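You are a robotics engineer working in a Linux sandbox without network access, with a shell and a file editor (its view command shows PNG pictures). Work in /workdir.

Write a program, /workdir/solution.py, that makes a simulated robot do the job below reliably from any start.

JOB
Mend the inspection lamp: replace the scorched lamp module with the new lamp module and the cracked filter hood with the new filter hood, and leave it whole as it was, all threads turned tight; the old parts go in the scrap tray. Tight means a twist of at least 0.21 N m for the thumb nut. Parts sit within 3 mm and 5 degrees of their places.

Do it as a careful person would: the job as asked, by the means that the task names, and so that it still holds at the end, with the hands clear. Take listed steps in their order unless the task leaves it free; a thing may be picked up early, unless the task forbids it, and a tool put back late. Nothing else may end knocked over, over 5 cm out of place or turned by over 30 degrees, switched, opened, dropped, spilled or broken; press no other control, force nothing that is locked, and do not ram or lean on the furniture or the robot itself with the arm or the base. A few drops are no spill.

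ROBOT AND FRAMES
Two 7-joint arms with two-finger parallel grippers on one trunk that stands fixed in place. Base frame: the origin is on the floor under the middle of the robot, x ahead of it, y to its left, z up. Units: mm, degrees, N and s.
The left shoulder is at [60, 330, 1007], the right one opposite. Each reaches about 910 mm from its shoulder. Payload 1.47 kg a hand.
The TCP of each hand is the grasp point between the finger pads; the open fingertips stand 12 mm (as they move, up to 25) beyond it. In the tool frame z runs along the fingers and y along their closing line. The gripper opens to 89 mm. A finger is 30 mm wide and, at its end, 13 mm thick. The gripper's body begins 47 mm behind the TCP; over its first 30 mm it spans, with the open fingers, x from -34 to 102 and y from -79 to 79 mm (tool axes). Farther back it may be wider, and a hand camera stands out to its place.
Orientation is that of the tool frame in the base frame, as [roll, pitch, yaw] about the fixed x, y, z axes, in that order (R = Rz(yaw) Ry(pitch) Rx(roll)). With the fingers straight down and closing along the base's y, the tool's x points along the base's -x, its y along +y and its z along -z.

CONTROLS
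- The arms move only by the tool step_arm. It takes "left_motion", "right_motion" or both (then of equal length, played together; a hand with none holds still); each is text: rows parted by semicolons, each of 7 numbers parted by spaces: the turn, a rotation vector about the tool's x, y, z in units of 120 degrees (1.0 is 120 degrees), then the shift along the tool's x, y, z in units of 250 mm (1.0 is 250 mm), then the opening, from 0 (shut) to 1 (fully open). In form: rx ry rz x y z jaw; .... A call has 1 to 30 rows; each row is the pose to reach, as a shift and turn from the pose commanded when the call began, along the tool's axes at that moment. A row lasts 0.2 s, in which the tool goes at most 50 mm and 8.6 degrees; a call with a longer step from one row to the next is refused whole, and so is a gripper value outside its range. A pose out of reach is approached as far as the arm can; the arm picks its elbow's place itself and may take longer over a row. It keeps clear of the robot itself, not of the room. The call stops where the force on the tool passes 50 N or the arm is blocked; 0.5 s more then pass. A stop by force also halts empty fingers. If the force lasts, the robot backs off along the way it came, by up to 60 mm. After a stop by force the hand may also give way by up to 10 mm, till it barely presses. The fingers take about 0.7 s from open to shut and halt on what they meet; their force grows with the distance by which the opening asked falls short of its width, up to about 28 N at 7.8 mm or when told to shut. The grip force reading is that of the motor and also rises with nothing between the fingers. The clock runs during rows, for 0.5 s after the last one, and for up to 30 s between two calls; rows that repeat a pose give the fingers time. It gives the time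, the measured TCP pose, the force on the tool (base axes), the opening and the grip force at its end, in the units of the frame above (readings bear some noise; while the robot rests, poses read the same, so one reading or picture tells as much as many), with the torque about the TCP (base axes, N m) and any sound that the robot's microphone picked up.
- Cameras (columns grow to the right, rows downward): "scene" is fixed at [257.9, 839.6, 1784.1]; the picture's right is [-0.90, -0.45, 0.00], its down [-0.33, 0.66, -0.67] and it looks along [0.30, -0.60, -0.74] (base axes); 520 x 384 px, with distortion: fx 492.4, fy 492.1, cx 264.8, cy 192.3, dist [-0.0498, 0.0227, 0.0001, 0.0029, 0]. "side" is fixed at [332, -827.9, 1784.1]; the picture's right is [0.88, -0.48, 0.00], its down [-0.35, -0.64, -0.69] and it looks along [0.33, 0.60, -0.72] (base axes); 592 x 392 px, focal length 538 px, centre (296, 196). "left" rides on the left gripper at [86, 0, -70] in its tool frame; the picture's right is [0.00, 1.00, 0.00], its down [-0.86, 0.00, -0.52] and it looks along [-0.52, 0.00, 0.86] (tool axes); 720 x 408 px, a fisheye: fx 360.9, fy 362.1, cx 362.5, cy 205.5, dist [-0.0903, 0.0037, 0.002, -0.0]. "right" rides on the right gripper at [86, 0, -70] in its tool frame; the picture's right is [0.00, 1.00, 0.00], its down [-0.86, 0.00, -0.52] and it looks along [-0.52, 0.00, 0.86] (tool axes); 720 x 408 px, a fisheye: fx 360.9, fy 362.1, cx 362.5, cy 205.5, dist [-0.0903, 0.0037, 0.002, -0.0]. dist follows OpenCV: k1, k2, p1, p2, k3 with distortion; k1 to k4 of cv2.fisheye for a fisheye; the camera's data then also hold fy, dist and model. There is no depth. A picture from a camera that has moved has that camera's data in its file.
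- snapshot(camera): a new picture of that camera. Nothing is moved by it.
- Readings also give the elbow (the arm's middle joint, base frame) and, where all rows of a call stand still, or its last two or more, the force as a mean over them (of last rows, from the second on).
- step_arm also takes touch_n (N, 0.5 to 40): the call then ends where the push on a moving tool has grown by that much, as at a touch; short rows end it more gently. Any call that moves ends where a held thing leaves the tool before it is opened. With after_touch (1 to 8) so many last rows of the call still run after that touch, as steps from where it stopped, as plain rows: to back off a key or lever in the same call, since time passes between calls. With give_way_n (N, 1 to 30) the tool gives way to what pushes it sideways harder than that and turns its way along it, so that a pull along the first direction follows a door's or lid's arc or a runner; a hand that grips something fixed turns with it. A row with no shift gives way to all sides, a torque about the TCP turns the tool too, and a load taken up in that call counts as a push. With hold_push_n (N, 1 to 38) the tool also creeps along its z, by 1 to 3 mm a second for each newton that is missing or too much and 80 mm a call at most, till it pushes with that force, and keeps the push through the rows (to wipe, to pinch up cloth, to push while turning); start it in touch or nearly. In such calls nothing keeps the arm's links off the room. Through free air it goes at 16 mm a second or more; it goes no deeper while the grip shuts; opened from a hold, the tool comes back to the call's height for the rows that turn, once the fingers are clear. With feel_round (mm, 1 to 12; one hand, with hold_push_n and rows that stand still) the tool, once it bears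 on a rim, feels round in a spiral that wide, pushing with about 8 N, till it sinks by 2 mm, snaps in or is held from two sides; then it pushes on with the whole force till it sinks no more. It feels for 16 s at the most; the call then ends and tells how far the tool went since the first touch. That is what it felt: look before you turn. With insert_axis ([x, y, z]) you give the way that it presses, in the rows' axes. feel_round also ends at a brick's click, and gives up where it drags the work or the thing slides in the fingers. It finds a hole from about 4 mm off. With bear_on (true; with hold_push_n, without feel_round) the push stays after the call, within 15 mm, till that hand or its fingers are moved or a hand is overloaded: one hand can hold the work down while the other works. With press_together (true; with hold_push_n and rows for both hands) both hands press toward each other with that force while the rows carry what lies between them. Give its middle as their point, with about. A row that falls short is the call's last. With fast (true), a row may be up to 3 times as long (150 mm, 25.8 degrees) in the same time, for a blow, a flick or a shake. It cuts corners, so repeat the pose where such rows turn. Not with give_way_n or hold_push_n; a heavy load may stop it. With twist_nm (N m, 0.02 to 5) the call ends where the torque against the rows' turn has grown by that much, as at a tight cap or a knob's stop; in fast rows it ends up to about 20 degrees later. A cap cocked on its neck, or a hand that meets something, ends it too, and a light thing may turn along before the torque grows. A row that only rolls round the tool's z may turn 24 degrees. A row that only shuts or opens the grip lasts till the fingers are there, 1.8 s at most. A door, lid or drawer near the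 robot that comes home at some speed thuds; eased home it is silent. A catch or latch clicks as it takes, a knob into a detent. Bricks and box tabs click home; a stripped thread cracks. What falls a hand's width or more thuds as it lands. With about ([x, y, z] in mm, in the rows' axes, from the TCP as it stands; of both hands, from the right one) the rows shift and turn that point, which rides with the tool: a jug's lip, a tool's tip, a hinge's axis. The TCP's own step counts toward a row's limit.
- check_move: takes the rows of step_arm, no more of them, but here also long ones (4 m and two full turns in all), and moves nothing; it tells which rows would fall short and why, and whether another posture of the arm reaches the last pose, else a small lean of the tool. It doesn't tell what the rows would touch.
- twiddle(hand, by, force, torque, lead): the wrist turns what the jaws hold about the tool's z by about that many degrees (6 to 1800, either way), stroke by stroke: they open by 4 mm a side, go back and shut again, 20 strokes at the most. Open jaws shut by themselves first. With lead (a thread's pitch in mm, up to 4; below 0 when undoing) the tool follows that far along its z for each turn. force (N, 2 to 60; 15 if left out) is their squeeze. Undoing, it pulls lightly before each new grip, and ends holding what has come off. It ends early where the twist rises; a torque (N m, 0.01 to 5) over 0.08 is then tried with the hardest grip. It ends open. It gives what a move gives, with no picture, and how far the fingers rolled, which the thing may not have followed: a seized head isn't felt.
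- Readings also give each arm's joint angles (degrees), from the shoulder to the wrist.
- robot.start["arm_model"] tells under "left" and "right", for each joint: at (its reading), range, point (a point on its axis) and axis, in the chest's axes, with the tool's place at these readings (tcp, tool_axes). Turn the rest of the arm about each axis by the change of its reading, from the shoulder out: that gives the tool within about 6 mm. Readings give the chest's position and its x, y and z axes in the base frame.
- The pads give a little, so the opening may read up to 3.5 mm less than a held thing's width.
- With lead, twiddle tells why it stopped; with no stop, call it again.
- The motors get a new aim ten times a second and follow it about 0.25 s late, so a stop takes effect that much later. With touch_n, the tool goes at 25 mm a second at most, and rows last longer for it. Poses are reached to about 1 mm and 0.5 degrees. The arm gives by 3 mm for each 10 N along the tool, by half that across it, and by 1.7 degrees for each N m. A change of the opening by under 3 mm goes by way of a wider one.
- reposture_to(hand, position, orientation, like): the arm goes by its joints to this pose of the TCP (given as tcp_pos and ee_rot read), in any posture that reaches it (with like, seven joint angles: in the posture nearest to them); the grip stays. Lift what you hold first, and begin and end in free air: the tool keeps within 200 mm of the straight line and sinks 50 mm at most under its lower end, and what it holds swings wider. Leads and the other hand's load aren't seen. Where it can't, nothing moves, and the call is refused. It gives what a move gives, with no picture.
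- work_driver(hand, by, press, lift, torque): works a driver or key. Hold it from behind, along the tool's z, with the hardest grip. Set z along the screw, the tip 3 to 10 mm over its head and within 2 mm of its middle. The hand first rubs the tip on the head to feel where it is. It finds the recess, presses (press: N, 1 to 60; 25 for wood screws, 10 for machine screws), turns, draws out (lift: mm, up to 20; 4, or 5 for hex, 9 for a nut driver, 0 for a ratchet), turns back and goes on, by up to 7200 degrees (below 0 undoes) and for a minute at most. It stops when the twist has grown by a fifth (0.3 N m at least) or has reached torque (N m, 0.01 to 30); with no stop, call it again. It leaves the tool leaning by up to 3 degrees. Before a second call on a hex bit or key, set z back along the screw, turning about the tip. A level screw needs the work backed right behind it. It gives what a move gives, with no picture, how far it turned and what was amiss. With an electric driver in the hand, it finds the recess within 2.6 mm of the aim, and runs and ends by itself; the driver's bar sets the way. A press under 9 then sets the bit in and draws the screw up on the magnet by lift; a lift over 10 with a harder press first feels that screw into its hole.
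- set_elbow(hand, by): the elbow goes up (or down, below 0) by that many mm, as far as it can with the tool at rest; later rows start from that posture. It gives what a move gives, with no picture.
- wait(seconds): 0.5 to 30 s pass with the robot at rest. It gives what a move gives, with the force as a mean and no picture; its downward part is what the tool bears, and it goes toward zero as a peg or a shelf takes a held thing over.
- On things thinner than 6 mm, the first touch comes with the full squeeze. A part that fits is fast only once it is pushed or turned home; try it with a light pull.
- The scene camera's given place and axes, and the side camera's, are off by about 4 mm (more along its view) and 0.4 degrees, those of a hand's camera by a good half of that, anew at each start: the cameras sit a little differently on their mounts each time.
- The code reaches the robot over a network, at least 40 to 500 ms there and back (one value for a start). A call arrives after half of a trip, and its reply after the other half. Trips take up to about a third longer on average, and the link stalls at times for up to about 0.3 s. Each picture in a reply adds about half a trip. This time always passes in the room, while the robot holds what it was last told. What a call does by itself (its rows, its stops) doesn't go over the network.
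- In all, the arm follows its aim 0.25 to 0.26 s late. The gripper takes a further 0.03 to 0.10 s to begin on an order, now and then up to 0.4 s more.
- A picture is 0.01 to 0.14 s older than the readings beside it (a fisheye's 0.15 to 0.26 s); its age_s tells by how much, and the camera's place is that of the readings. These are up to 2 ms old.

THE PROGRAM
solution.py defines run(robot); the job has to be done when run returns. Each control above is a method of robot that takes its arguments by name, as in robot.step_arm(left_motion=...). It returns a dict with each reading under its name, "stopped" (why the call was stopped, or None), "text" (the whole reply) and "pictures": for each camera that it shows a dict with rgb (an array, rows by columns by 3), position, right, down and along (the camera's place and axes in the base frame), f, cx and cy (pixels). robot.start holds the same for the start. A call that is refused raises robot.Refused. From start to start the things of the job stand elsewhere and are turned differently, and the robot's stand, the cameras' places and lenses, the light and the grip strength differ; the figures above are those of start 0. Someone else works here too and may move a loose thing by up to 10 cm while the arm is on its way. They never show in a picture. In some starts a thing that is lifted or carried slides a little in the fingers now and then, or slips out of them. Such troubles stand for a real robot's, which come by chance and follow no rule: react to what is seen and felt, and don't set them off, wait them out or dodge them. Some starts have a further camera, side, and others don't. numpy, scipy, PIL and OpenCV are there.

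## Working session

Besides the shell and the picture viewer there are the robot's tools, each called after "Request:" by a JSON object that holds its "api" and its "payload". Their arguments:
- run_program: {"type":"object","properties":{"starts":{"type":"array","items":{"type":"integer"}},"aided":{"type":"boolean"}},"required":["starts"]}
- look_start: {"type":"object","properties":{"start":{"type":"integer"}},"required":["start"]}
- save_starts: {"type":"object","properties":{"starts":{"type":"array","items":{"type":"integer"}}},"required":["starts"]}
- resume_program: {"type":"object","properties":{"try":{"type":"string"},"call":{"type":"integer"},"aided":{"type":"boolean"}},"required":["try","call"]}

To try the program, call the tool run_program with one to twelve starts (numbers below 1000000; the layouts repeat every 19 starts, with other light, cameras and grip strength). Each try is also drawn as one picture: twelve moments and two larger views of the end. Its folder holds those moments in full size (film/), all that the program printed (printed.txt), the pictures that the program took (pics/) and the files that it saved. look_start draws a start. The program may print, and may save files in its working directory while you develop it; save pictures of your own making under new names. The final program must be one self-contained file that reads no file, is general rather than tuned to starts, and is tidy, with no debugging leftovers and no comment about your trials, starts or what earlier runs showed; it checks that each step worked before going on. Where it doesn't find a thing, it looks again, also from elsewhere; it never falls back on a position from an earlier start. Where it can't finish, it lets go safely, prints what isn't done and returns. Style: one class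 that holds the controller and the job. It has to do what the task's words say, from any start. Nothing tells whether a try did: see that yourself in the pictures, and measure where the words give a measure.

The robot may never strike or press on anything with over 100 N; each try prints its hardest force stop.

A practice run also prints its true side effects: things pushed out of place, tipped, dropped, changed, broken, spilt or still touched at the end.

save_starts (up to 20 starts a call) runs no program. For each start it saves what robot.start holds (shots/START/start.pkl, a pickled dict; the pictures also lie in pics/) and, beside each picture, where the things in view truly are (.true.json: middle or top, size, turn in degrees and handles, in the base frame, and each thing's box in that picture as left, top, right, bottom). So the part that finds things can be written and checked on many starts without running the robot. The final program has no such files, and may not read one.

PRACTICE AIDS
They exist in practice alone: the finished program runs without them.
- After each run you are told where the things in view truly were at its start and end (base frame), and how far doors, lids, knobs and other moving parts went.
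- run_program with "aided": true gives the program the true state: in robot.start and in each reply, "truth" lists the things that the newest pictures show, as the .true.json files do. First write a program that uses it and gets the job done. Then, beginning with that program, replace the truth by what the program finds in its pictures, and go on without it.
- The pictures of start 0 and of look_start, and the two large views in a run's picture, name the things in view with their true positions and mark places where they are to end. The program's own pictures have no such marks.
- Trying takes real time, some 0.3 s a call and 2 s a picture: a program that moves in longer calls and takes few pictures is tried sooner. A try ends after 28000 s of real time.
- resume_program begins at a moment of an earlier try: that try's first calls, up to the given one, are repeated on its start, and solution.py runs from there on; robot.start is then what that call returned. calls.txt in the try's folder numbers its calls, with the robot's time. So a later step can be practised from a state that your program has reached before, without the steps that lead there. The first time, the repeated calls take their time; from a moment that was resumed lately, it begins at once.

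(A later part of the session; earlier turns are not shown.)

```bash
cd /workdir && sed -n 520,1050p solution.py
```

```text
    for ((eye_a, a), (eye_b, b)), order in product(combinations(sights, 2), (1, -1)):
        if norm(eye_a - eye_b) > 60:
            (start, gap, s, _), (end, other_gap, t, _) = (meeting(eye_a, a[k], eye_b, b[::order][k]) for k in (0, 1))
            if max(gap, other_gap) < 12 and min(s, t) > 100 and 0.65 < norm(end - start) / length < 1.15:
                along = (end - start) / norm(end - start)
                for middle in (start + length / 2 * along, end - length / 2 * along):
                    if all(norm(middle - pose[:3, 3]) > 10 for pose in poses):
                        poses.append(frame(middle, turn(z=heading(along)) @ turn(y=-np.degrees(np.arcsin(along[2])))))
    return poses


def fit_tipped(views, part, starts, freedom):
    """The best fit of a part's outline from these starting poses."""
    for reach in (10, 5):
        fits = sorted((fit(views, part.outline, start, freedom, reach, level=part.round) for start in starts),
                      key=lambda f: -f.share)
        starts = [found.pose for found in fits[:4]]
    return fits[0]


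def small_patches(views, channel, strength):
    """The middles of the patches of about a nut's size that are seen from two sides."""
    sights = []
    for view in views:
        for outline in blobs(view, channel, strength):
            (column, row), radius = cv2.minEnclosingCircle(outline.astype(np.float32))
            middle, rim = rays(view, [(column, row), (column, row + radius + 0.5)])
            sights.append((view.camera[:3, 3], middle, 15.5 / norm(rim - middle)))
    points = []
    for (eye_a, a, far_a), (eye_b, b, far_b) in combinations(sights, 2):
        if norm(eye_a - eye_b) > 60 and a @ b < 0.99:
            point, gap, s, t = meeting(eye_a, a, eye_b, b)
            if gap < 8 + 0.012 * max(s, t) and 0.7 < s / far_a < 1.4 and 0.7 < t / far_b < 1.4:
                points.append(point)
    return points


def locate_lamp(views):
    """The lamp's rough pose: two brass patches a stud distance apart, each seen from two sides."""
    best, best_score = None, 0.0
    for a, b in combinations(small_patches(views, "brass", 0.6), 2):
        error = np.hypot(norm(a - b) - np.ptp(STUD_PLACES), a[2] - b[2])
        if error < 20:
            pose = upright((a + b) / 2 - (NUT_SEAT + 9) * UP, nearest_angle(heading(a - b), 90, 180))
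            window = apply(pose, box_points(np.linspace(-65, 65, 7), (-10, 0, 10), [NUT_SEAT]))
            violet = sorted(np.mean(sample(v.channels["violet"], project(v, window)) > 0.5) for v in views)
            score = sum(violet) - error / 40
            if violet[-2] > 0.4 and score > best_score:
                best, best_score = pose, score
    return best


# ---------------------------------------------------------------- the robot and its job

SIDES = {"left": 1, "right": -1}
OTHER = {"left": "right", "right": "left"}
SHOULDER = (60.0, 330.0, 0.0)   # in the chest's axes, for the left arm
WRIST_BACK, WRIST_ASIDE = 246.8, 76.0
WORK_REACH, FULL_REACH = 638.0, 643.0    # from the shoulder to the wrist
ELBOW_OUT = [-105, 60, 135, 125, -40, 100, -80]    # a posture from which the arm can cross the body
FULL_OPENING = 89.0
TRAVEL_HEIGHT, SURVEY_HEIGHT = 150.0, 330.0    # of the TCP over the table
STROKE = (30.0, 300.0)          # wrist angles between which a nut is turned
TIGHT = 0.21                    # N m
MAP_CELL, MAP_SIZE = 4.0, 301
NEAR_MISSES = [(0, 0, 0), (1.5, 0, 0), (-1.5, 0, 0), (0, 1.5, 0), (0, -1.5, 0)]
TRIES, STROKES = 12, 18


class LampRepair:
    """Controls the robot and does the job."""

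    def __init__(self, robot):
        self.robot = robot
        self.reading = dict(robot.start)
        chest = frame(self.reading["chest position"], np.transpose(self.reading["chest axes"]))
        self.shoulder = {hand: apply(chest, np.multiply(SHOULDER, (1, side, 1))) for hand, side in SIDES.items()}
        self.aim = {hand: self.tool(hand) for hand in SIDES}
        self.opening = {hand: FULL_OPENING for hand in SIDES}
        self.mount = {hand: np.eye(4) for hand in SIDES}
        self.heard = ""
        self.lamp = make_part("lamp", dict(size=(230, 80, HOUSING_TOP), edges=self.lamp_edges, least=0.3, levels=()))
        self.tray = make_part("scrap tray", TRAY)
        self.nuts = [make_part("thumb nut", NUT, seat=np.array([x, 0, NUT_SEAT])) for x in STUD_PLACES]
        self.old_hood = make_part("cracked hood", HOOD, seat=HOOD_SEAT * UP)
        self.new_hood = make_part("new hood", HOOD)
        self.old_module = make_part("scorched module", SCORCHED)
        self.new_module = make_part("new module", MODULE)
        self.parts = [*self.nuts, self.old_hood, self.new_hood, self.old_module, self.new_module]
        self.socket = None
        self.bare = None
        self.map_corner = None
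        self.bench_depth = None

    @property
    def table(self):
        return self.lamp.pose[2, 3]

    # ------------------------------------------------------------ moving

    def tool(self, hand):
        """The measured pose of a hand."""
        rotation = Rotation.from_euler("xyz", self.reading[f"{hand}_ee_rot"], degrees=True)
        return frame(self.reading[f"{hand}_tcp_pos"], rotation.as_matrix())

    def stretch(self, hand, tool):
        """How far the wrist is from the shoulder at this pose."""
        along = tool[:3, 2]
        back = tool[:3, 3] - WRIST_BACK * along - self.shoulder[hand]
        return np.hypot(norm(back - (back @ along) * along) - WRIST_ASIDE, back @ along)

    def reachable(self, hand, tool):
        """The pose, drawn toward the shoulder as far as the arm needs it."""
        for _ in range(8):
            back = (self.shoulder[hand] - tool[:3, 3]) * (1, 1, 0)
            tool = moved(tool, max(0.0, self.stretch(hand, tool) - FULL_REACH) * back / norm(back))
        return tool

    def yaw_at(self, hand, position, wrist):
        """The tool's yaw at a wrist angle, which counts from the arm's own direction."""
        return heading(position - self.shoulder[hand]) + SIDES[hand] * wrist

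    def nearest_hand(self, pose):
        return min(SIDES, key=lambda hand: norm(self.shoulder[hand][:2] - pose[:2, 3]))

    def load(self, hand):
        """The part that a hand holds, if any."""
        return next((part for part in self.parts if part.hand == hand), None)

    def held_pose(self, part):
        return self.tool(part.hand) @ inv(part.hold)

    def check_load(self, hand):
        """Break off whatever is going on if the fingers have lost their part."""
        part = self.load(hand)
        if part and self.reading[f"{hand}_width"] < span(part, part.hold) / 2:
            part.pose, part.hand, part.seat = self.held_pose(part), None, None
            raise InterruptedError(f"the {part.name} has slipped out of the {hand} hand")

    def play(self, hand, poses, **options):
        """Go through the poses, one to a row. False if the hand was stopped or fell short on the way."""
        for first in range(0, len(poses), 30):
            steps = [inv(self.aim[hand]) @ pose for pose in poses[first:first + 30]]
            rows = [[*Rotation.from_matrix(step[:3, :3]).as_rotvec(degrees=True) / 120, *step[:3, 3] / 250,
                     self.opening[hand] / FULL_OPENING] for step in steps]
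            motion = ";".join(" ".join(f"{value:.5f}" for value in row) for row in rows)
            reply = self.robot.step_arm(**{f"{hand}_motion": motion}, **options)
            self.reading.update(reply)
            self.heard += "".join(line for line in reply["text"].splitlines() if line.startswith("heard"))
            through = not reply["stopped"] and "out of reach" not in reply["text"]
            asked, measured = self.aim[hand] @ steps[-1], self.tool(hand)
            if through and "hold_push_n" not in options:
                trust = 0.8 if norm(steps[-1][:3, 3]) > 20 else 0.35    # short moves mostly add scatter
                self.aim[hand] = moved(asked, trust * (measured - asked)[:3, 3])
            else:
                self.aim[hand] = measured
            self.check_load(hand)
            if not through:
                return False
        return True

    def move(self, hand, target, step=30.0, **options):
        """Go straight to a pose, turning the way that the wrist allows."""
        start = self.aim[hand]
        (yaw_from, lean_from), (yaw_to, lean_to) = yaw_and_lean(start), yaw_and_lean(target)
        wrist = 180 + self.reading[f"{hand}_joint angles"][6]
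        yaw_from = nearest_angle(yaw_from, self.yaw_at(hand, start[:3, 3], wrist))
        yaw_to = nearest_angle(yaw_to, self.yaw_at(hand, target[:3, 3], 160))
        shift = (target - start)[:3, 3]
        count = int(max(norm(shift) / step, np.hypot(yaw_to - yaw_from, norm(lean_to - lean_from)) / 8)) + 1
        poses = [self.reachable(hand, frame(start[:3, 3] + u * shift, tool_axes(yaw_from + u * (yaw_to - yaw_from))
                                            @ turn(*(lean_from + u * (lean_to - lean_from)))))
                 for u in np.arange(1, count + 1) / count]
        return self.play(hand, poses, **options)

    def shift(self, hand, by, **options):
        return self.move(hand, moved(self.aim[hand], by), **options)

    def grip(self, hand, opening):
        self.opening[hand] = opening
        self.play(hand, [self.aim[hand]])

    def rise(self, hand):
        """Go straight up to where the hand and its load clear the lamp."""
        missing = self.table + TRAVEL_HEIGHT - self.aim[hand][2, 3] if self.lamp.pose is not None else 0
        return missing < 3 or self.shift(hand, missing * UP, step=20)

    def park(self, hand):
        """Take a hand out of the way, to its own side, with the elbow out."""
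        pose = frame(self.shoulder[hand] + (290, 120 * SIDES[hand], 50), tool_axes(30 * SIDES[hand]))
        if apart(pose, self.aim[hand]) > 20:
            self.rise(hand)
            self.move(hand, pose)
        for _ in range(4):
            if np.abs(np.subtract(self.reading[f"{hand}_joint angles"], ELBOW_OUT)).max() < 45:
                break
            try:
                self.reading.update(self.robot.reposture_to(hand=hand, position=self.reading[f"{hand}_tcp_pos"],
                                                            orientation=self.reading[f"{hand}_ee_rot"], like=ELBOW_OUT))
                self.aim[hand] = self.tool(hand)
            except self.robot.Refused:
                self.shift(hand, (15, 0, 0))

    def travel(self, hand, tool):
        """Go over the top of things to a place above this pose, with the other hand out of the way."""
        self.park(OTHER[hand])
        above = moved(tool, max(0.0, self.table + TRAVEL_HEIGHT - tool[2, 3]) * UP)
        if self.rise(hand) and self.move(hand, above):
            return True
        self.park(hand)
        return self.move(hand, above)

    def roll(self, hand, axis, angle, step, lead=0.0, **options):
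        """Turn the hand about an upright axis, rising by the lead for each turn to the left."""
        start, count = self.aim[hand], int(np.ceil(abs(angle) / step))
        poses = [upright(axis + lead * a / 360 * UP, a) @ frame(-axis) @ start
                 for a in angle * np.arange(1, count + 1) / count]
        return self.play(hand, poses, **options)

    # ------------------------------------------------------------ seeing

    def look(self, hand, masked=True):
        """A view from a hand's camera; as a rule without the fingers and what they hold."""
        self.reading.update(self.robot.wait(seconds=0.5))
        self.check_load(hand)
        view = make_view(self.robot.snapshot(camera=hand)["pictures"][hand])
        view.camera = view.camera @ self.mount[hand]
        if masked:
            hide_hand(view, self.tool(hand), self.reading[f"{hand}_width"])
            if self.load(hand):
                hide(view, apply(self.held_pose(self.load(hand)), body_points(self.load(hand)) * 1.08))
        return view

    def look_at(self, hand, point, rotation, place):
        """A view with the point at that place in the tool's frame, or as near as the arm can."""
        self.travel(hand, frame(point - rotation @ place, rotation))
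        return self.look(hand)

    def survey(self, hand, spots):
        """Views from high over these spots."""
        self.rise(hand)
        if not self.load(hand):
            self.opening[hand] = FULL_OPENING
        return [self.look_at(hand, np.array([x, y, self.table]), tool_axes(0), (-90, 0, SURVEY_HEIGHT))
                for x, y in spots]

    def on_show(self):
        """The parts that can be seen in the lamp."""
        fitted = [part for part in self.parts if part.seat is not None]
        covered = any(not part.round for part in fitted)
        return [part for part in fitted if not covered or part.seat[2] > SOCKET_FLOOR]

    def lamp_edges(self, eye):
        """The edge model of the lamp as it stands: its fitted parts and its bare studs."""
        pieces = [(part.edges, part.seat) for part in self.on_show()]
        pieces += [(stud_edges, np.array([x, 0, 0])) for x, nut in zip(STUD_PLACES, self.nuts) if nut.seat is None]
        return [(channel, rows + np.pad(place, (0, 6)))
                for edges, place in pieces for channel, rows in edges(eye - place)]

    def put_down(self, part, pose):
        """Note a part's pose; what the lamp or the tray carries goes along with it."""
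        for other in self.parts:
            if part is self.lamp and other.seat is not None:
                other.pose = pose @ frame(other.seat)
            elif part is self.tray and part.pose is not None and other.hand is None and self.in_tray(other):
                other.pose = pose @ inv(part.pose) @ other.pose
        part.pose = pose

    def over(self, thing, pose, margin=0.0):
        """Whether a pose lies over the lamp or the tray."""
        if thing.pose is None or pose is None:
            return False
        return np.all(np.abs((inv(thing.pose) @ pose)[:2, 3]) < np.divide(thing.size[:2], 2) + margin)

    def in_tray(self, part):
        return (self.over(self.tray, part.pose, -10) and (part.round or not part.tipped)
                and part.pose[2, 3] < self.table + TRAY_FLOOR + 25)

    def guesses(self, view, part, level):
        """Poses that a view suggests for the part, turned as like the last known one as may be."""
        if part is self.lamp:
            poses = [upright(pose[:3, 3], heading((part.pose if piece.round else pose)[:, 0]))
                     for piece in self.on_show() for pose in guess_poses(view, piece, level + piece.seat[2])]
        else:
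            poses = guess_poses(view, part, level)
        last = 0.0 if part.pose is None else heading(part.pose[:, 0])
        poses = [upright(pose[:3, 3], last if part.round else nearest_angle(heading(pose[:, 0]), last, 180))
                 for pose in poses]
        if part is self.lamp:
            poses = [pose @ frame(-piece.seat) for pose in poses for piece in self.on_show()
                     if abs(pose[2, 3] - piece.seat[2] - level) < 1]
        return poses

    def track(self, views, part, rise=0.0):
        """Measure a part that is about where it was; `rise` is the doubt about its height."""
        starts = [part.pose] + [frame(pose[:3, 3], part.pose[:3, :3])
                                for pose in self.guesses(views[0], part, part.pose[2, 3])
                                if 1.5 < apart(pose, part.pose) < 15]
        freedom = ((3, 3, rise, 0, 0, 3 * part.tipped) if part.round else
                   (2, 2, 2, 2, 1, 1) if part.tipped and tilt(part.pose) < 175 else (3, 3, rise, 0, rise / 2, 3))
        found = max((fit(views, edge_model(part), start, freedom, level=part.round) for start in starts),
                    key=lambda f: f.count)
        if found.share < part.least - 0.1 * part.tipped or found.count < 15 or found.doubt > 1.5:
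            return False
        self.put_down(part, found.pose)
        return True

    def may_lie_at(self, part, pose):
        """Whether a pose is clear of the other parts of that shape."""
        return all(norm((pose - other.pose)[:3, 3]) > 20 for other in self.parts
                   if other is not part and other.pose is not None
                   and (other.kind is part.kind or other.round and part.round))

    def laid_level(self, part, pose):
        """The nearest pose in which the part lies level on the table, in the tray or on the lamp."""
        floors = [0.0]
        if part is not self.tray and self.over(self.tray, pose):
            floors = [TRAY_FLOOR, TRAY_FLOOR + self.old_hood.size[2]] if part.round else [TRAY_FLOOR]
        elif part.levels and self.over(self.lamp, pose):
            floors = part.levels
        floor = min(floors, key=lambda level: abs(self.table + level - pose[2, 3]))
        return upright([*pose[:2, 3], self.table + floor], heading(pose[:, 0]))

    def identify(self, views, part):
        """Find a part that lies level anywhere in the views; two of them must agree."""
        levels = (0,) if part.pose is None else (0, *part.levels)
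        sights = [(view, pose) for view in views for level in levels
                  for pose in self.guesses(view, part, self.table + level) if level == 0 or self.over(self.lamp, pose)]
        freedom = ((6, 6, 10, 0, 0, 0) if part.round else (6, 6, 10, 3, 3, 5) if part.kind is HOOD else
                   (6, 6, 0, 0, 0, 5))
        matches = []
        for (first, pose), (second, other) in combinations(sights, 2):
            if (first is second or norm((pose - other)[:3, 3]) > 14
                    or any(norm((pose - known.pose)[:3, 3]) < 14 for known in matches)):
                continue
            found = fit([first, second], part.edges, pose, freedom, reach=8)
            flat = self.laid_level(part, found.pose)
            if (found.share > part.least + 0.1 and found.doubt < 2.5 and self.may_lie_at(part, flat)
                    and abs(flat[2, 3] - found.pose[2, 3]) < 6 and tilt(found.pose) < 4):
                matches.append(fit([first, second], part.edges, flat, np.multiply(freedom, (1, 1, 0, 0, 0, 1)), 6))
        if not matches:
            return False
        best = min(matches, key=lambda f: -f.share if part.pose is None else apart(f.pose, part.pose))
        self.put_down(part, best.pose)
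        return True

    def identify_tipped(self, views, hood):
        """Find a hood in any attitude, by its window or else by its grey body beside the lamp."""
        masked = [SimpleNamespace(**{**vars(view), "clear": view.clear.copy()}) for view in views]
        for view in masked:
            hide(view, apply(self.lamp.pose, body_points(self.lamp) * 1.05))
        rolls = [frame(rotation=turn(x=roll)) @ frame(-16 * UP) for roll in range(0, 360, 20)]
        for guesses in (guess_tipped(views, "violet", 0.6, 142), guess_tipped(masked, "grey", 0.0, 218)):
            guesses = [pose for pose in guesses if -10 < pose[2, 3] - self.table < 130
                       and apart(pose, hood.pose) < 400 and self.may_lie_at(hood, moved(pose, -16 * UP))]
            fits = [fit_tipped(sorted(views, key=lambda view: apart(view.camera, guess))[:6], hood,
                               [guess @ roll for roll in rolls], (8, 8, 8, 15, 6, 6))
                    for guess in sorted(guesses, key=partial(apart, hood.pose))[:6]]
            fits = [found for found in fits if found.share > 0.55 and self.may_lie_at(hood, found.pose)]
            if fits:
                hood.pose, hood.tipped = max(fits, key=lambda f: f.share).pose, True
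                return True
        return False

    def examine(self, part, middle):
        """Look at a spot from three sides; true if the round part lies there, whichever way up."""
        hand = self.nearest_hand(frame(middle))
        views = [self.look_at(hand, middle, tool_axes(self.yaw_at(hand, middle, wrist)), (0, 0, 75))
                 for wrist in (30, 150, 270)]
        fits, centre = [], frame(part.size[2] / 2 * UP)
        for rest, height in part.rests.items():
            yaws, swing, rock = range(0, 360, 30) if rest % 180 else [0], 15 * (rest % 180 > 0), 4 * (rest % 90 > 0)
            starts = [frame(middle, turn(z=yaw) @ turn(y=rest)) @ inv(centre) for yaw in yaws]
            found = fit_tipped(views, part, starts, (5, 5, 5, rock, rock, swing))
            below = moved(found.pose @ centre, -height * UP)
            fits.append((found.share - 0.02 * abs((self.laid_level(part, below) - below)[2, 3]), found.pose))
        score, pose = max(fits, key=lambda option: option[0])
        if score < 0.53 or not self.may_lie_at(part, pose):
            return False
        part.tipped = tilt(pose) > 15
        part.pose = pose if part.tipped else self.laid_level(part, pose)
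        return True

    def identify_fallen(self, views, part):
        """Find a round part in any attitude: examine the nearest small patches of its colour."""
        spots = []
        points = [point for tint in part.tints for point in small_patches(views, *tint)]
        for point in sorted(points, key=lambda point: apart(frame(point), part.pose)):
            if (-5 < point[2] - self.table < 100 and point[0] < self.bench_depth + 70
                    and self.may_lie_at(part, frame(point - 12 * UP)) and all(norm(point - p) > 20 for p in spots)):
                spots.append(point)
        return any(self.examine(part, spot) for spot in spots[:3])

    def search(self, part):
        """Look for a part where it was last seen, then all over the table."""
        last = (self.lamp if part.pose is None else part).pose
        hand, (x, y) = self.nearest_hand(last), last[:2, 3]
        rounds = [(hand, [(x, y - 60), (x, y + 60)]), (hand, [(x + 70, y + 150), (x + 70, y - 150)])]
        x, y = self.lamp.pose[:2, 3]
        for ahead, hand in product((0, -150, 110), (hand, OTHER[hand])):
            rounds.append((hand, [(x + ahead, y + SIDES[hand] * aside) for aside in (0, 130, 260)]))
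        may_be_tipped, part.tipped, seen = "outline" in part.kind and part.pose is not None, False, []
        for hand, spots in rounds:
            views = self.survey(hand, spots)
            seen += views
            if part is not self.lamp and not self.track(views, self.lamp):
                self.identify(views, self.lamp)
            if self.identify(views, part):
                # from afar, a nut looks alike either way up
                if part.kind is not NUT or self.examine(part, apply(part.pose, part.size[2] / 2 * UP)):
                    return
            if may_be_tipped and (self.identify_fallen(views, part) if part.round else
                                  len(seen) > 2 and self.identify_tipped(seen, part)):
                return
        raise RuntimeError(f"the {part.name} is nowhere to be seen")

    def find_lamp(self):
        """Find the lamp in the first pictures, or else by looking about with both hands."""
        views = [make_view(picture) for picture in self.robot.start["pictures"].values()]
        for ahead, inward_by in product((360, 460, 260), (170, 40)):
            pose = locate_lamp(views)
            if pose is not None:
                return self.put_down(self.lamp, pose)
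            views = views[:4]
            for hand, side in SIDES.items():
                self.move(hand, frame(self.shoulder[hand] + (ahead, -side * inward_by, 90), tool_axes(0)))
                views.append(self.look(hand))
        raise RuntimeError("the lamp is nowhere to be seen")

    def feel_height(self, hand, point):
        """The height at which the shut fingertips touch the top that is at about this point."""
        self.grip(hand, 0.0)
        tool = frame(point + fingertip(0) * UP, self.aim[hand][:3, :3])
        self.move(hand, moved(tool, 20 * UP), step=5, touch_n=5)
        if self.move(hand, moved(tool, -16 * UP), step=2, touch_n=4):
            return None
        self.shift(hand, 3 * UP)
        self.shift(hand, -6 * UP, step=0.6, touch_n=4)
        return self.tool(hand)[2, 3] - fingertip(0)

    def calibrate(self, hand):
        """Survey this hand's side, and measure its camera's mount and the lamp by eye and touch."""
        self.mount[hand] = np.eye(4)
        x, y = self.lamp.pose[:2, 3]
        views = self.survey(hand, [(x, y + SIDES[hand] * aside) for aside in (230, 80)])
        self.put_down(self.lamp, fit(views, self.lamp.edges, self.lamp.pose, (15, 15, 15, 0, 0, 4), reach=14).pose)
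        nut = min(self.nuts, key=lambda nut: norm(nut.pose[:2, 3] - self.shoulder[hand][:2]))
        top = apply(nut.pose, nut.size[2] * UP)
        views += [self.look_at(hand, top, tool_axes(self.yaw_at(hand, top, wrist)), (0, 0, 75))
                  for wrist in (30, 120, 210, 300)]
        found = fit(views, self.lamp.edges, self.lamp.pose, (9, 9, 9, 0, 0, 3), 7, (2, 2, 0, 0.25, 0.25, 0.25))
        self.put_down(self.lamp, found.pose)
        top = apply(nut.pose, nut.size[2] * UP)
        height = self.feel_height(hand, top) if found.share > 0.5 else None
        self.rise(hand)
        if height is None:
            return None
        found = fit(views, self.lamp.edges, moved(found.pose, (height - top[2]) * UP), (3, 3, 0, 0, 0, 1), 7,
                    (2, 2, 4, 0.25, 0.25, 0.25))
        self.mount[hand] = found.mount
        self.put_down(self.lamp, found.pose)
        for view in views:
            view.camera = view.camera @ found.mount
        return views[:2]

    def map_table(self, views):
        """Note where the table is bare but for the new parts; far behind the lamp, tall things may stand."""
        self.map_corner = self.lamp.pose[:3, 3] - MAP_CELL * (MAP_SIZE // 2) * np.array([1, 1, 0])
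        self.bench_depth = self.lamp.pose[0, 3] + 130
        cells = MAP_CELL * np.arange(MAP_SIZE)
        points = self.map_corner + box_points(cells, cells, [0])
        self.bare = np.any([sample(bare_table(view), project(view, points).reshape(MAP_SIZE, MAP_SIZE, 2))
                            for view in views], axis=0).astype(np.uint8)
        for part in (self.new_hood, self.new_module):
            self.bare[self.map_cells(apply(part.pose, self.footprint(part, 20)))] = 1

    def map_cells(self, points):
        return tuple(np.clip(np.round((points - self.map_corner)[:, :2] / MAP_CELL), 0, MAP_SIZE - 1).astype(int).T)

    # ------------------------------------------------------------ planning

    def obstacles(self, ignoring):
        """The known things as upright prisms: x, y, yaw, half length, half width, rounding, top."""
        things = [(self.lamp.pose, *self.lamp.size[:2], 0, HOUSING_TOP)]
        things += [(self.lamp.pose @ frame([x, 0, 0]), 0, 0, 8, STUD_TOP) for x in STUD_PLACES]
        length, width, height = self.tray.size
        for side in (-1, 1):
            things.append((self.tray.pose @ frame([side * (length / 2 - 3.5), 0, 0]), 7, width, 0, height))
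            things.append((self.tray.pose @ frame([0, side * (width / 2 - 3.5), 0]), length, 7, 0, height))
        if ignoring.tipped:
            things.append((self.lamp.pose, 2000, 2000, 0, 0))
        for part in self.parts:
            if part is not ignoring and part.pose is not None:
                length, width, height = part.size
                things.append((part.pose, *((0, 0, width / 2) if part.round else (length, width, 0)), height))
        return np.array([(*pose[:2, 3], np.radians(heading(pose[:, 0])), length / 2, width / 2, rounding,
                          pose[2, 3] + height) for pose, length, width, rounding, height in things])

    @staticmethod
    def clearances(points, obstacles):
        """The least distance from the points to each obstacle."""
        x, y, yaw, half_length, half_width, rounding, top = obstacles.T[:, :, None]
        dx, dy = points[:, 0] - x, points[:, 1] - y
        along = np.maximum(np.abs(dx * np.cos(yaw) + dy * np.sin(yaw)) - half_length, 0)
        across = np.maximum(np.abs(dy * np.cos(yaw) - dx * np.sin(yaw)) - half_width, 0)
        level = np.maximum(np.hypot(along, across) - rounding, 0)
        return np.hypot(level, np.maximum(points[:, 2] - top, 0)).min(axis=1)

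    def best_place(self, hand, part, hold, places):
        """Of these poses of the part and their like-looking turns, the easiest for the hand, with its cost."""
        obstacles, points = self.obstacles(part), hand_points(span(part, hold))
        turns = [upright((0, 0, 0), yaw) for yaw in range(0, 360, 15 if part.round else 180)]
        best = np.inf, None
        for rank, place in enumerate(places):
            for pose in (place @ turned for turned in turns):
                tool = pose @ hold
                stretch = self.stretch(hand, tool)
                if stretch > WORK_REACH or tilt(tool @ frame(rotation=FINGERS_DOWN)) > 45:
                    continue
                wrist = nearest_angle(SIDES[hand] * (heading(-tool[:, 0]) - self.yaw_at(hand, tool[:3, 3], 0)), 160)
                cost = 0.2 * rank + max(0, stretch - 600) / 10 + abs(wrist - 60) / 30 + 6 * (not 10 < wrist < 330)
                if cost < best[0]:
                    outside = apply(tool, points)
                    room = self.clearances(outside, obstacles)
                    cost += np.maximum(15 - room, 0).sum() if room.min() > 1.5 else np.inf
                    cost += 0.1 * max(0, outside[:, 0].max() - self.bench_depth)
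                    best = min(best, (cost, pose), key=lambda option: option[0])
        return best

    def plan(self, part, pose, places, grasps):
        """The hand, turned pose and hold that best take the part from the pose (to one of the places, if given)."""
```

```bash
cd /workdir && sed -n 1050,1565p solution.py
```

```text
        """The hand, turned pose and hold that best take the part from the pose (to one of the places, if given)."""
        best_cost, best = np.inf, None
        for (lean, side_lean, *where), hand in product(grasps, SIDES):
            cost = 0.7 * abs(lean) + 1.5 * abs(side_lean)
            if cost < best_cost:
                hold = grasp(part, lean, side_lean, *where)
                to_take, turned = self.best_place(hand, part, hold, [pose])
                cost += to_take
            if cost < best_cost and places is not None:
                cost += self.best_place(hand, part, hold, places)[0]
            if cost < best_cost:
                best_cost, best = cost, (hand, turned, hold)
        return best

    def has_room(self, part, pose, margin):
        return self.clearances(apply(pose, body_points(part)), self.obstacles(part)).min() > margin

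    @staticmethod
    def footprint(part, margin):
        """Points that cover the part's underside and a margin around it."""
        length, width = np.divide(part.size[:2], 2) + margin
        points = box_points(np.arange(-length, length, 3), np.arange(-width, width, 3), [0])
        return points[norm(points, axis=1) < width] if part.round else points

    def table_places(self, part, near, onward=None, count=20):
        """Free places on the table, the nearest first; behind the lamp only if there are no others.

        A plain grasp can take the part from them, and to the `onward` places if there are any.
        """
        footprint, places = self.footprint(part, 28), []
        plain = [g for g in part.grasps if g[1] == 0 and (g[0] == 0 or not part.round)]
        for rows in (np.arange(-260, 41, 20), np.arange(60, 141, 20)):
            spots = self.lamp.pose[:3, 3] + box_points(rows, np.arange(-440, 441, 20), [0])
            for spot, yaw in product(sorted(spots, key=lambda spot: norm(spot[:2] - near[:2, 3])),
                                     [0] if part.round else range(-90, 90, 15)):
                pose = upright(spot, yaw)
                if (self.bare[self.map_cells(apply(pose, footprint))].mean() > 0.995 and self.has_room(part, pose, 28)
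                        and not self.over(self.tray, pose) and self.plan(part, pose, onward, plain)
                        and (not part.hand or self.best_place(part.hand, part, part.hold, [pose])[1] is not None)):
                    places.append(pose)
                    if len(places) == count:
                        return places
            if places:
                break
        return places

    def tray_places(self, part):
        """Places in the tray that leave room for the other old part."""
        spots = product((0, -30, 30, -60, 60, -90, 90), (-39, 39, 0)) if part.round else ((0, -16), (0, 16))
        places = [self.tray.pose @ frame([x, y, TRAY_FLOOR]) for x, y in spots]
        return [pose for pose in places if self.has_room(part, pose, 8)]

    # ------------------------------------------------------------ picking and placing

    def gripping(self, hand, width):
        return -6 < self.reading[f"{hand}_width"] - width < 2.5

    def take_hold(self, hand, part, hold):
        """Note that the shut fingers have the part, centred between them and turned as in `hold`."""
        in_hand = inv(hold)
        in_hand[[0, 2], 3] = (inv(self.tool(hand)) @ part.pose)[[0, 2], 3]
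        part.hand, part.hold = hand, inv(in_hand)

    def let_go(self, part):
        """Open the fingers and go up; the part is taken to stay where the hand had it."""
        hand = part.hand
        part.pose, part.hand = self.held_pose(part), None
        self.grip(hand, span(part, part.hold) + 2 * GAP)
        self.rise(hand)

    def sits_well(self, part):
        """See how the held part sits in the fingers; true if deep enough to be fitted."""
        view, expected = self.look(part.hand, masked=False), self.held_pose(part)
        play = np.add(part.play, (0, 0, 0, 30 * np.abs(part.hold[1:3, 1]).min(), 0, 0))    # askew, it may square up
        found = max((fit([view], edge_model(part), moved(expected, -slide * UP), play, reach=3)
                     for slide in (0, 3, 6, 9, 12)), key=lambda f: f.count)
        if found.share < part.least:
            return False
        part.hold = inv(found.pose) @ self.tool(part.hand)
        overlap = part.size[2] - apply(part.hold, hand_points(part.size[1]))[:, 2].min()
        return self.gripping(part.hand, span(part, part.hold)) and overlap > 5

    def close_on(self, hand, part, hold):
        """Come down over a part, following it by eye, and shut the fingers on it."""
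        self.opening[hand] = span(part, hold) + 2 * GAP
        out = -(part.pose @ hold)[:3, 2] if part.tipped else UP
        self.travel(hand, moved(part.pose @ hold, 40 * out))
        for height in (30.0, 0.0, None):
            before = part.pose
            if not self.track([self.look(hand)], part) or apart(before, part.pose) > (8 if height else 3):
                break
            if height is None:
                self.move(hand, part.pose @ hold, step=2)
                self.grip(hand, 0.0)
                if self.gripping(hand, span(part, hold)):
                    return True
                self.grip(hand, span(part, hold) + 2 * GAP)
            elif not self.move(hand, moved(part.pose @ hold, height * out), step=10 if height else 3, touch_n=5):
                break
        print(f"the {part.name} is not where it was")
        self.search(part)
        return False

    def lift(self, part):
        """Draw the gripped part up, unless it sticks."""
        hand = part.hand
        if not self.shift(hand, 24 * UP, step=2.5, touch_n=part.pull):
            print(f"the {part.name} does not come free")
            self.move(hand, part.pose @ part.hold, step=2, touch_n=5)
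            self.let_go(part)
            return False
        part.seat = None
        self.rise(hand)
        self.sits_well(part)
        return True

    def pick(self, part, choice):
        """Pick a part up as planned."""
        if choice is None:
            print(f"no hand can take the {part.name} from where it seems to be")
            self.search(part)
            return False
        hand, part.pose, hold = choice
        if not self.close_on(hand, part, hold):
            return False
        self.take_hold(hand, part, hold)
        return self.lift(part)

    def hand_over(self, part):
        """Let the other hand take the held part by its top; a hood toward its other end."""
        giver, taker, side = part.hand, OTHER[part.hand], SIDES[part.hand]
        along, tip_height = (0, part.size[2] / 2) if part.round else (part.hold[0, 3] + 74, 5.0)
        hold = upright((along, 0, 0), 180) @ grasp(part, 0, 0, tip_height)
        spot = (self.lamp.pose[0, 3] - 40, 0, self.table + 230)
        poses = [frame(spot, turn(z=yaw) @ turn(x=roll) @ turn(z=spin))
                 for yaw, roll, spin in product((0, 180), (-90, -45, 45, 90), (0, 90, 270) if part.round else [0])]
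        pose = max(poses, key=lambda p: (p @ part.hold)[:3, 2] @ (0, -side, -1) + (p @ hold)[:3, 2] @ (0, side, -1))
        self.opening[taker] = FULL_OPENING
        self.shift(giver, 80 * UP, step=20)
        if not (self.move(giver, pose @ part.hold, step=20)
                and self.move(taker, self.held_pose(part) @ hold @ frame(-70 * UP))
                and self.move(taker, self.held_pose(part) @ hold, step=5, touch_n=5)):
            raise RuntimeError(f"the hands cannot pass the {part.name} over")
        self.grip(taker, 0.0)
        self.check_load(giver)
        if not self.gripping(taker, part.size[1]):
            raise RuntimeError(f"the {taker} hand does not get hold of the {part.name}")
        part.pose = self.held_pose(part)
        self.take_hold(taker, part, hold)
        self.grip(giver, FULL_OPENING)
        self.move(giver, self.aim[giver] @ frame(-90 * UP), step=15)

    def set_upright(self, part):
        """Pick up a part that lies tipped, lay it on the table and see how it lies then."""
        near = part.pose
        if self.pick(part, self.plan(part, part.pose, None, part.rescues)):
            if not from_above(part.hold):
                self.hand_over(part)
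            part.tipped = False
            self.lay_on_table(part, self.table_places(part, near))
            if part.round and not part.hand:
                self.search(part)

    def fetch(self, part, places):
        """Pick a part up so that it can go to one of the places; if no grasp does that, move it nearer."""
        if part.tipped:
            self.set_upright(part)
            return False
        choice, stops = self.plan(part, part.pose, places, part.grasps), None
        if choice is None and places:
            halfway = frame((part.pose + places[0])[:3, 3] / 2)
            stops = self.table_places(part, halfway, places) or self.table_places(part, halfway)
            choice = self.plan(part, part.pose, stops, part.grasps) or self.plan(part, part.pose, stops, part.rescues)
        if self.pick(part, choice) and stops:
            self.lay_on_table(part, stops)
        return part.hand is not None

    def carry(self, part, places):
        """Carry the held part over the easiest of the places and give that place; None if that fails."""
        _, place = self.best_place(part.hand, part, part.hold, places)
        return place if place is not None and self.travel(part.hand, place @ part.hold) else None

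    def lower(self, part, place, entry=0.0):
        """Lower the held part till it touches, and give how far over the place it is then.

        `entry` is the height at which it may first meet something.
        """
        hand = part.hand
        if self.move(hand, moved(place @ part.hold, (entry + 14) * UP), step=10, touch_n=6):
            self.sits_well(part)
            self.move(hand, moved(place @ part.hold, (entry + 4) * UP), step=4, touch_n=5)
            self.move(hand, moved(place @ part.hold, -4 * UP), step=1.2, touch_n=4)
        return self.held_pose(part)[2, 3] - place[2, 3]

    def release(self, part, place):
        """Let the part go and see that it has come to rest at the place."""
        hand = part.hand
        self.let_go(part)
        part.pose = place
        if not (self.track([self.look(hand)], part, rise=0 if part.round else 2)
                and norm((part.pose - place)[:3, 3]) < 3):
            self.search(part)
        return apart(part.pose, place) < 3.5 and abs(part.pose[2, 3] - place[2, 3]) < 3

    def lay_on_table(self, part, places):
        """Lay the held part on one of these places, after a last look that it is bare."""
        while places:
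            place = self.carry(part, places)
            if place is None:
                break
            self.sits_well(part)
            view = self.look(part.hand)
            pixels = project(view, apply(place, self.footprint(part, 22)))
            if (sample(view.clear, pixels) > sample(bare_table(view), pixels)).mean() < 0.02:
                if abs(self.lower(part, place)) < 4.5:
                    self.release(part, place)
                    return
            places = [other for other in places if apart(other, place) > 45]

    def measure(self, thing, part, places):
        """Measure the lamp or the tray with the hand that holds the part, looking past it from the side."""
        for _ in range(2):
            _, place = self.best_place(part.hand, part, part.hold, places())
            if place is None:
                break
            rotation = (place @ part.hold)[:3, :3]
            point, aside = apply(thing.pose, thing.size[2] * UP), np.sign(rotation[0, 1]) * (thing.size[1] / 2 + 55)
            if self.track([self.look_at(part.hand, point, rotation, (ahead, aside, 135)) for ahead in (45, -5)], thing):
                return True
            print(f"the {thing.name} is not where it was")
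            self.search(thing)
        return False

    def bring(self, part, places, deliver, done):
        """Fetch and deliver a part until that is done, whatever goes wrong on the way."""
        for _ in range(TRIES):
            try:
                if done():
                    return
                if part.hand or self.fetch(part, places()):
                    deliver()
                if part.hand:
                    self.lay_on_table(part, self.table_places(part, self.aim[part.hand]))
            except InterruptedError as slip:
                print(slip)
                self.search(part)
        if not done():
            raise RuntimeError(f"the {part.name} could not be brought to its place")

    def set_aside(self, part):
        """Put a part on the table, near where it is."""
        near = moved(part.pose, (-60, 0, 0))
        self.bring(part, lambda: self.table_places(part, near),
                   lambda: self.lay_on_table(part, self.table_places(part, near)),
                   lambda: part.hand is None and not part.tipped and part.pose[2, 3] < self.table + 6)

    def scrap(self, part):
        """Put a part in the tray."""
        def places():
            return self.tray_places(part)

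        def deliver():
            place = self.carry(part, places()) if self.measure(self.tray, part, places) else None
            if place is not None:
                self.sits_well(part)
                if self.lower(part, place) < 6:
                    self.release(part, place)

        self.bring(part, places, deliver, lambda: part.hand is None and self.in_tray(part))

    def fit_part(self, part, seat, seat_it):
        """Bring a part to its seat in the lamp; `seat_it` sets it in there."""
        def places():
            return [self.lamp.pose @ frame(seat)]

        def deliver():
            place = self.carry(part, places()) if self.measure(self.lamp, part, places) else None
            if place is not None and self.sits_well(part) and seat_it(part, place):
                part.seat = seat

        self.bring(part, places, deliver, lambda: part.seat is not None)

    # ------------------------------------------------------------ the module and the hood

    def find_scorched(self):
        """See which of the three modules in the open lamp is the scorched one."""
        hand = self.nearest_hand(self.lamp.pose)
        self.opening[hand] = FULL_OPENING
        seats = [np.array([x, 0, SOCKET_FLOOR]) for x in SOCKET_PLACES]
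        for ahead in (20, 60, -10):
            view = self.look_at(hand, apply(self.lamp.pose, HOUSING_TOP * UP), tool_axes(0), (ahead, 0, 140))
            tops = [apply(self.lamp.pose, arc(seat + 21 * UP, 9)[:, :3]) for seat in seats]
            light = [np.median(sample(view.rgb, project(view, top))) for top in tops]
            dullest, *sound = np.argsort(light)
            if light[dullest] < 0.6 * light[sound[0]]:
                self.socket = self.old_module.seat = seats[dullest]
                self.parts += [make_part("sound module", MODULE, seat=seats[k]) for k in sound]
                self.put_down(self.lamp, self.lamp.pose)
                self.track([view], self.lamp)
                return
            self.search(self.lamp)
        raise RuntimeError("no module looks scorched")

    def push_down(self, part, place, force):
        """Push the held part toward its place, feeling round if it stays on a rim; gives the height left."""
        hand = part.hand
        self.play(hand, [self.aim[hand]] * 3, hold_push_n=force)
        if self.held_pose(part)[2, 3] - place[2, 3] > 4:
            self.play(hand, [self.aim[hand]] * 5, hold_push_n=force, feel_round=3.5)
        return self.held_pose(part)[2, 3] - place[2, 3]

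    def press_in(self, module, place):
        """Press the held module into its socket till it snaps in."""
        entry, self.heard = HOUSING_TOP - SOCKET_FLOOR, ""
        if self.lower(module, place, entry) < entry + 4:
            for force in (15, 20):
                if "snap" not in self.heard:
                    self.push_down(module, place, force)
        return "snap" in self.heard and self.release(module, place)

    def set_over_studs(self, hood, place):
        """Ease the held hood down over both studs."""
        entry = STUD_TOP - NUT_SEAT + 4
        for miss in NEAR_MISSES:
            if self.lower(hood, place @ frame(miss), entry) < entry - 4:
                return self.release(hood, place)
            self.shift(hood.hand, 8 * UP, step=3)
        return False

    # ------------------------------------------------------------ the thumb nuts

    def nut_grip(self, hand, underside, wrist):
        """The tool's pose for gripping a nut on a stud at that wrist angle."""
        return upright(underside, self.yaw_at(hand, underside, wrist)) @ grasp(self.nuts[0], *NUT["grasps"][0])

    def straddle(self, hand, nut, wrist):
        """Measure a nut on its stud from two sides and bring the open fingers down around it."""
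        self.opening[hand] = nut.size[1] + 2 * GAP
        for _ in range(3):
            top = apply(nut.pose, nut.size[2] * UP)
            views = [self.look_at(hand, top, tool_axes(self.yaw_at(hand, top, angle)), (0, 0, 60))
                     for angle in (wrist + 180 * np.sign(165 - wrist), wrist)]
            if (self.track(views, self.lamp) and self.track(views, nut)
                    and self.move(hand, self.nut_grip(hand, nut.pose[:3, 3], wrist), step=4, touch_n=5)):
                return
            self.search(self.lamp)
        raise RuntimeError("the fingers do not get around a thumb nut")

    def grip_nut(self, hand, nut, wrist):
        """Swing the open fingers about a nut to that wrist angle and shut them."""
        axis = nut.pose[:3, 3]
        now = self.yaw_at(hand, axis, 180 + self.reading[f"{hand}_joint angles"][6])
        swing = self.yaw_at(hand, axis, wrist) - nearest_angle(yaw_and_lean(self.aim[hand])[0], now)
        if abs(swing) > 5:
            self.roll(hand, axis, swing, 22.5)
        self.move(hand, self.nut_grip(hand, axis, wrist), step=2)
        self.grip(hand, 0.0)
        if not self.gripping(hand, nut.size[1]):
            self.grip(hand, FULL_OPENING / 2)
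            self.straddle(hand, nut, wrist)
            self.grip(hand, 0.0)

    def turn_nut(self, hand, nut, angle, step, **options):
        """Turn the gripped nut, following its thread; false if the twist stopped it."""
        before = self.tool(hand)
        through = self.roll(hand, nut.pose[:3, 3], angle, step, PITCH, **options)
        turned = nearest_angle(heading(self.tool(hand)[:, 0]) - heading(before[:, 0]), angle / 2)
        height = np.clip(nut.seat[2] + turned / 360 * PITCH, NUT_SEAT, NUT_SEAT + THREAD_LENGTH)
        nut.pose, nut.seat[2] = moved(nut.pose, (height - nut.seat[2]) * UP), height
        return through

    def take_nut_off(self, nut):
        """Turn a nut off its stud, stroke by stroke, and set it aside."""
        hand = self.nearest_hand(nut.pose)
        first, last = STROKE[::SIDES[hand]]
        self.straddle(hand, nut, first)
        for _ in range(STROKES):
            self.grip_nut(hand, nut, first)
            self.turn_nut(hand, nut, abs(last - first), 22.5)
            if nut.seat[2] == NUT_SEAT + THREAD_LENGTH:
                below = nut.pose[:3, 3] - self.tool(hand)[:3, 3]
                if self.shift(hand, 10 * UP, step=0.8, touch_n=5):
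                    nut.pose = upright(self.tool(hand)[:3, 3] + below, self.yaw_at(hand, nut.pose[:3, 3], last))
                    self.take_hold(hand, nut, grasp(nut, *NUT["grasps"][0]))
                    nut.seat = None
                    return self.set_aside(nut)
                self.move(hand, self.nut_grip(hand, nut.pose[:3, 3], last), step=2)
            self.grip(hand, nut.size[1] + 2 * GAP)
        raise RuntimeError("a thumb nut does not come off")

    def start_on_stud(self, nut, place):
        """Set the held nut over its stud, down to where the thread begins, and open the fingers."""
        hand, entry = nut.hand, STUD_TOP - NUT_SEAT - THREAD_LENGTH
        self.move(hand, moved(place @ nut.hold, 32 * UP), step=10, touch_n=6)
        foot = moved(place, (self.table - place[2, 3]) * UP)
        stud = fit([self.look(hand)], stud_edges, foot, (1, 1, 0, 0, 0, 0), reach=2.5)
        if stud.share > 0.4:
            place = moved(place, (stud.pose - foot)[:3, 3])
        for miss in NEAR_MISSES:
            height = self.lower(nut, place @ frame(miss), entry)
            if 3 < height < entry + 3:
                height = self.push_down(nut, place, 8)
            if height < 3:
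                nut.pose, nut.hand = upright([*self.held_pose(nut)[:2, 3], place[2, 3]]), None
                self.grip(hand, nut.size[1] + 2 * GAP)
                return True
            self.shift(hand, 8 * UP, step=3)
        return False

    def screw_down(self, nut):
        """Run the nut that sits on its stud down and tighten it; true if it is then tight on the hood."""
        hand = min(SIDES, key=lambda hand: apart(self.aim[hand], nut.pose))
        first, last = STROKE[::-SIDES[hand]]
        twists, tight = [TIGHT + extra for extra in (0.1, 0.1, 0.07, 0.05, 0.03, 0.015)], False
        for _ in range(STROKES):
            self.grip_nut(hand, nut, first)
            if not self.turn_nut(hand, nut, -abs(last - first), 12, twist_nm=0.12):
                self.grip(hand, nut.size[1] + 2 * GAP)
                self.grip_nut(hand, nut, (first + last) / 2)
                tight = not self.turn_nut(hand, nut, -40, 2, twist_nm=twists.pop(0))
            self.grip(hand, nut.size[1] + 2 * GAP)
            if tight or not twists:
                break
        self.shift(hand, 30 * UP, step=10)
        top = self.feel_height(hand, apply(nut.pose, nut.size[2] * UP))
        self.rise(hand)
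        if top is not None:
            nut.seat[2] = np.clip(top - nut.size[2] - self.table, NUT_SEAT, NUT_SEAT + THREAD_LENGTH)
        self.put_down(self.lamp, self.lamp.pose)
        return tight and top is not None and nut.seat[2] < NUT_SEAT + 1.5

    def put_nut_on(self, nut, along):
        """Put a nut on the stud at that place along the lamp and tighten it; start afresh if it jams."""
        for attempt in range(3):
            if attempt:
                print("a thumb nut is not tight on the hood")
                self.take_nut_off(nut)
            self.fit_part(nut, np.array([along, 0, NUT_SEAT + THREAD_LENGTH]), self.start_on_stud)
            if self.screw_down(nut):
                return
        raise RuntimeError("a thumb nut does not get tight on the hood")

    # ------------------------------------------------------------ the job

    def get_bearings(self):
        self.find_lamp()
        self.park("right")
        views = []
        for hand in ("right", "left"):
            for _ in range(3):
                survey = self.calibrate(hand)
                if survey:
                    views += survey
                    break
                self.search(self.lamp)
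            else:
                raise RuntimeError(f"the {hand} hand does not find the lamp where its camera shows it")
        for part in (self.tray, self.new_hood, self.new_module):
            if not self.identify(views, part):
                self.search(part)
        self.map_table(views)

    def inspect(self):
        """Look once more at the lamp and at the old parts, which must still lie in the tray."""
        for things in ([self.lamp], [self.tray, self.old_hood, self.old_module]):
            x, y = things[0].pose[:2, 3]
            views = self.survey(self.nearest_hand(things[0].pose), [(x, y - 40), (x, y + 40)])
            for thing in things:
                if not self.track(views, thing):
                    self.search(thing)
        self.scrap(self.old_hood)
        self.scrap(self.old_module)

    def steps(self):
        return [("look the work over", self.get_bearings),
                *[("take a thumb nut off", partial(self.take_nut_off, nut)) for nut in self.nuts[::-1]],
                ("put the cracked hood in the tray", partial(self.scrap, self.old_hood)),
                ("find the scorched module", self.find_scorched),
                ("put the scorched module in the tray", partial(self.scrap, self.old_module)),
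                ("fit the new module", lambda: self.fit_part(self.new_module, self.socket, self.press_in)),
                ("fit the new hood", partial(self.fit_part, self.new_hood, HOOD_SEAT * UP, self.set_over_studs)),
                *[("put a thumb nut on and tighten it", partial(self.put_nut_on, nut, along))
                  for nut, along in zip(self.nuts[::-1], STUD_PLACES[::-1])],
                ("check the finished work", self.inspect)]

    def clear_hand(self, hand):
        """Set down what a hand still holds, or open it, and take it out of the way."""
        part = self.load(hand)
        if part:
            self.lay_on_table(part, self.table_places(part, self.aim[hand]))
        if part and part.hand:
            self.shift(hand, (self.table - self.held_pose(part)[2, 3] - 4) * UP, step=4, touch_n=4)
            self.let_go(part)
        if self.opening[hand] == 0:
            self.grip(hand, self.reading[f"{hand}_width"] + 2 * GAP)
        self.park(hand)

    def run(self):
        steps = self.steps()
        try:
            while steps:
                steps[0][1]()
                steps.pop(0)
            print("the lamp is mended")
        except Exception as trouble:
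            print(f"cannot go on: {trouble}")
            print("not done: " + "; ".join(name for name, _ in steps))
        for hand in sorted(SIDES, key=lambda hand: self.aim[hand][2, 3]):
            try:
                self.clear_hand(hand)
            except Exception as trouble:
                print(f"the {hand} hand is not clear: {trouble}")


def run(robot):
    LampRepair(robot).run()
```

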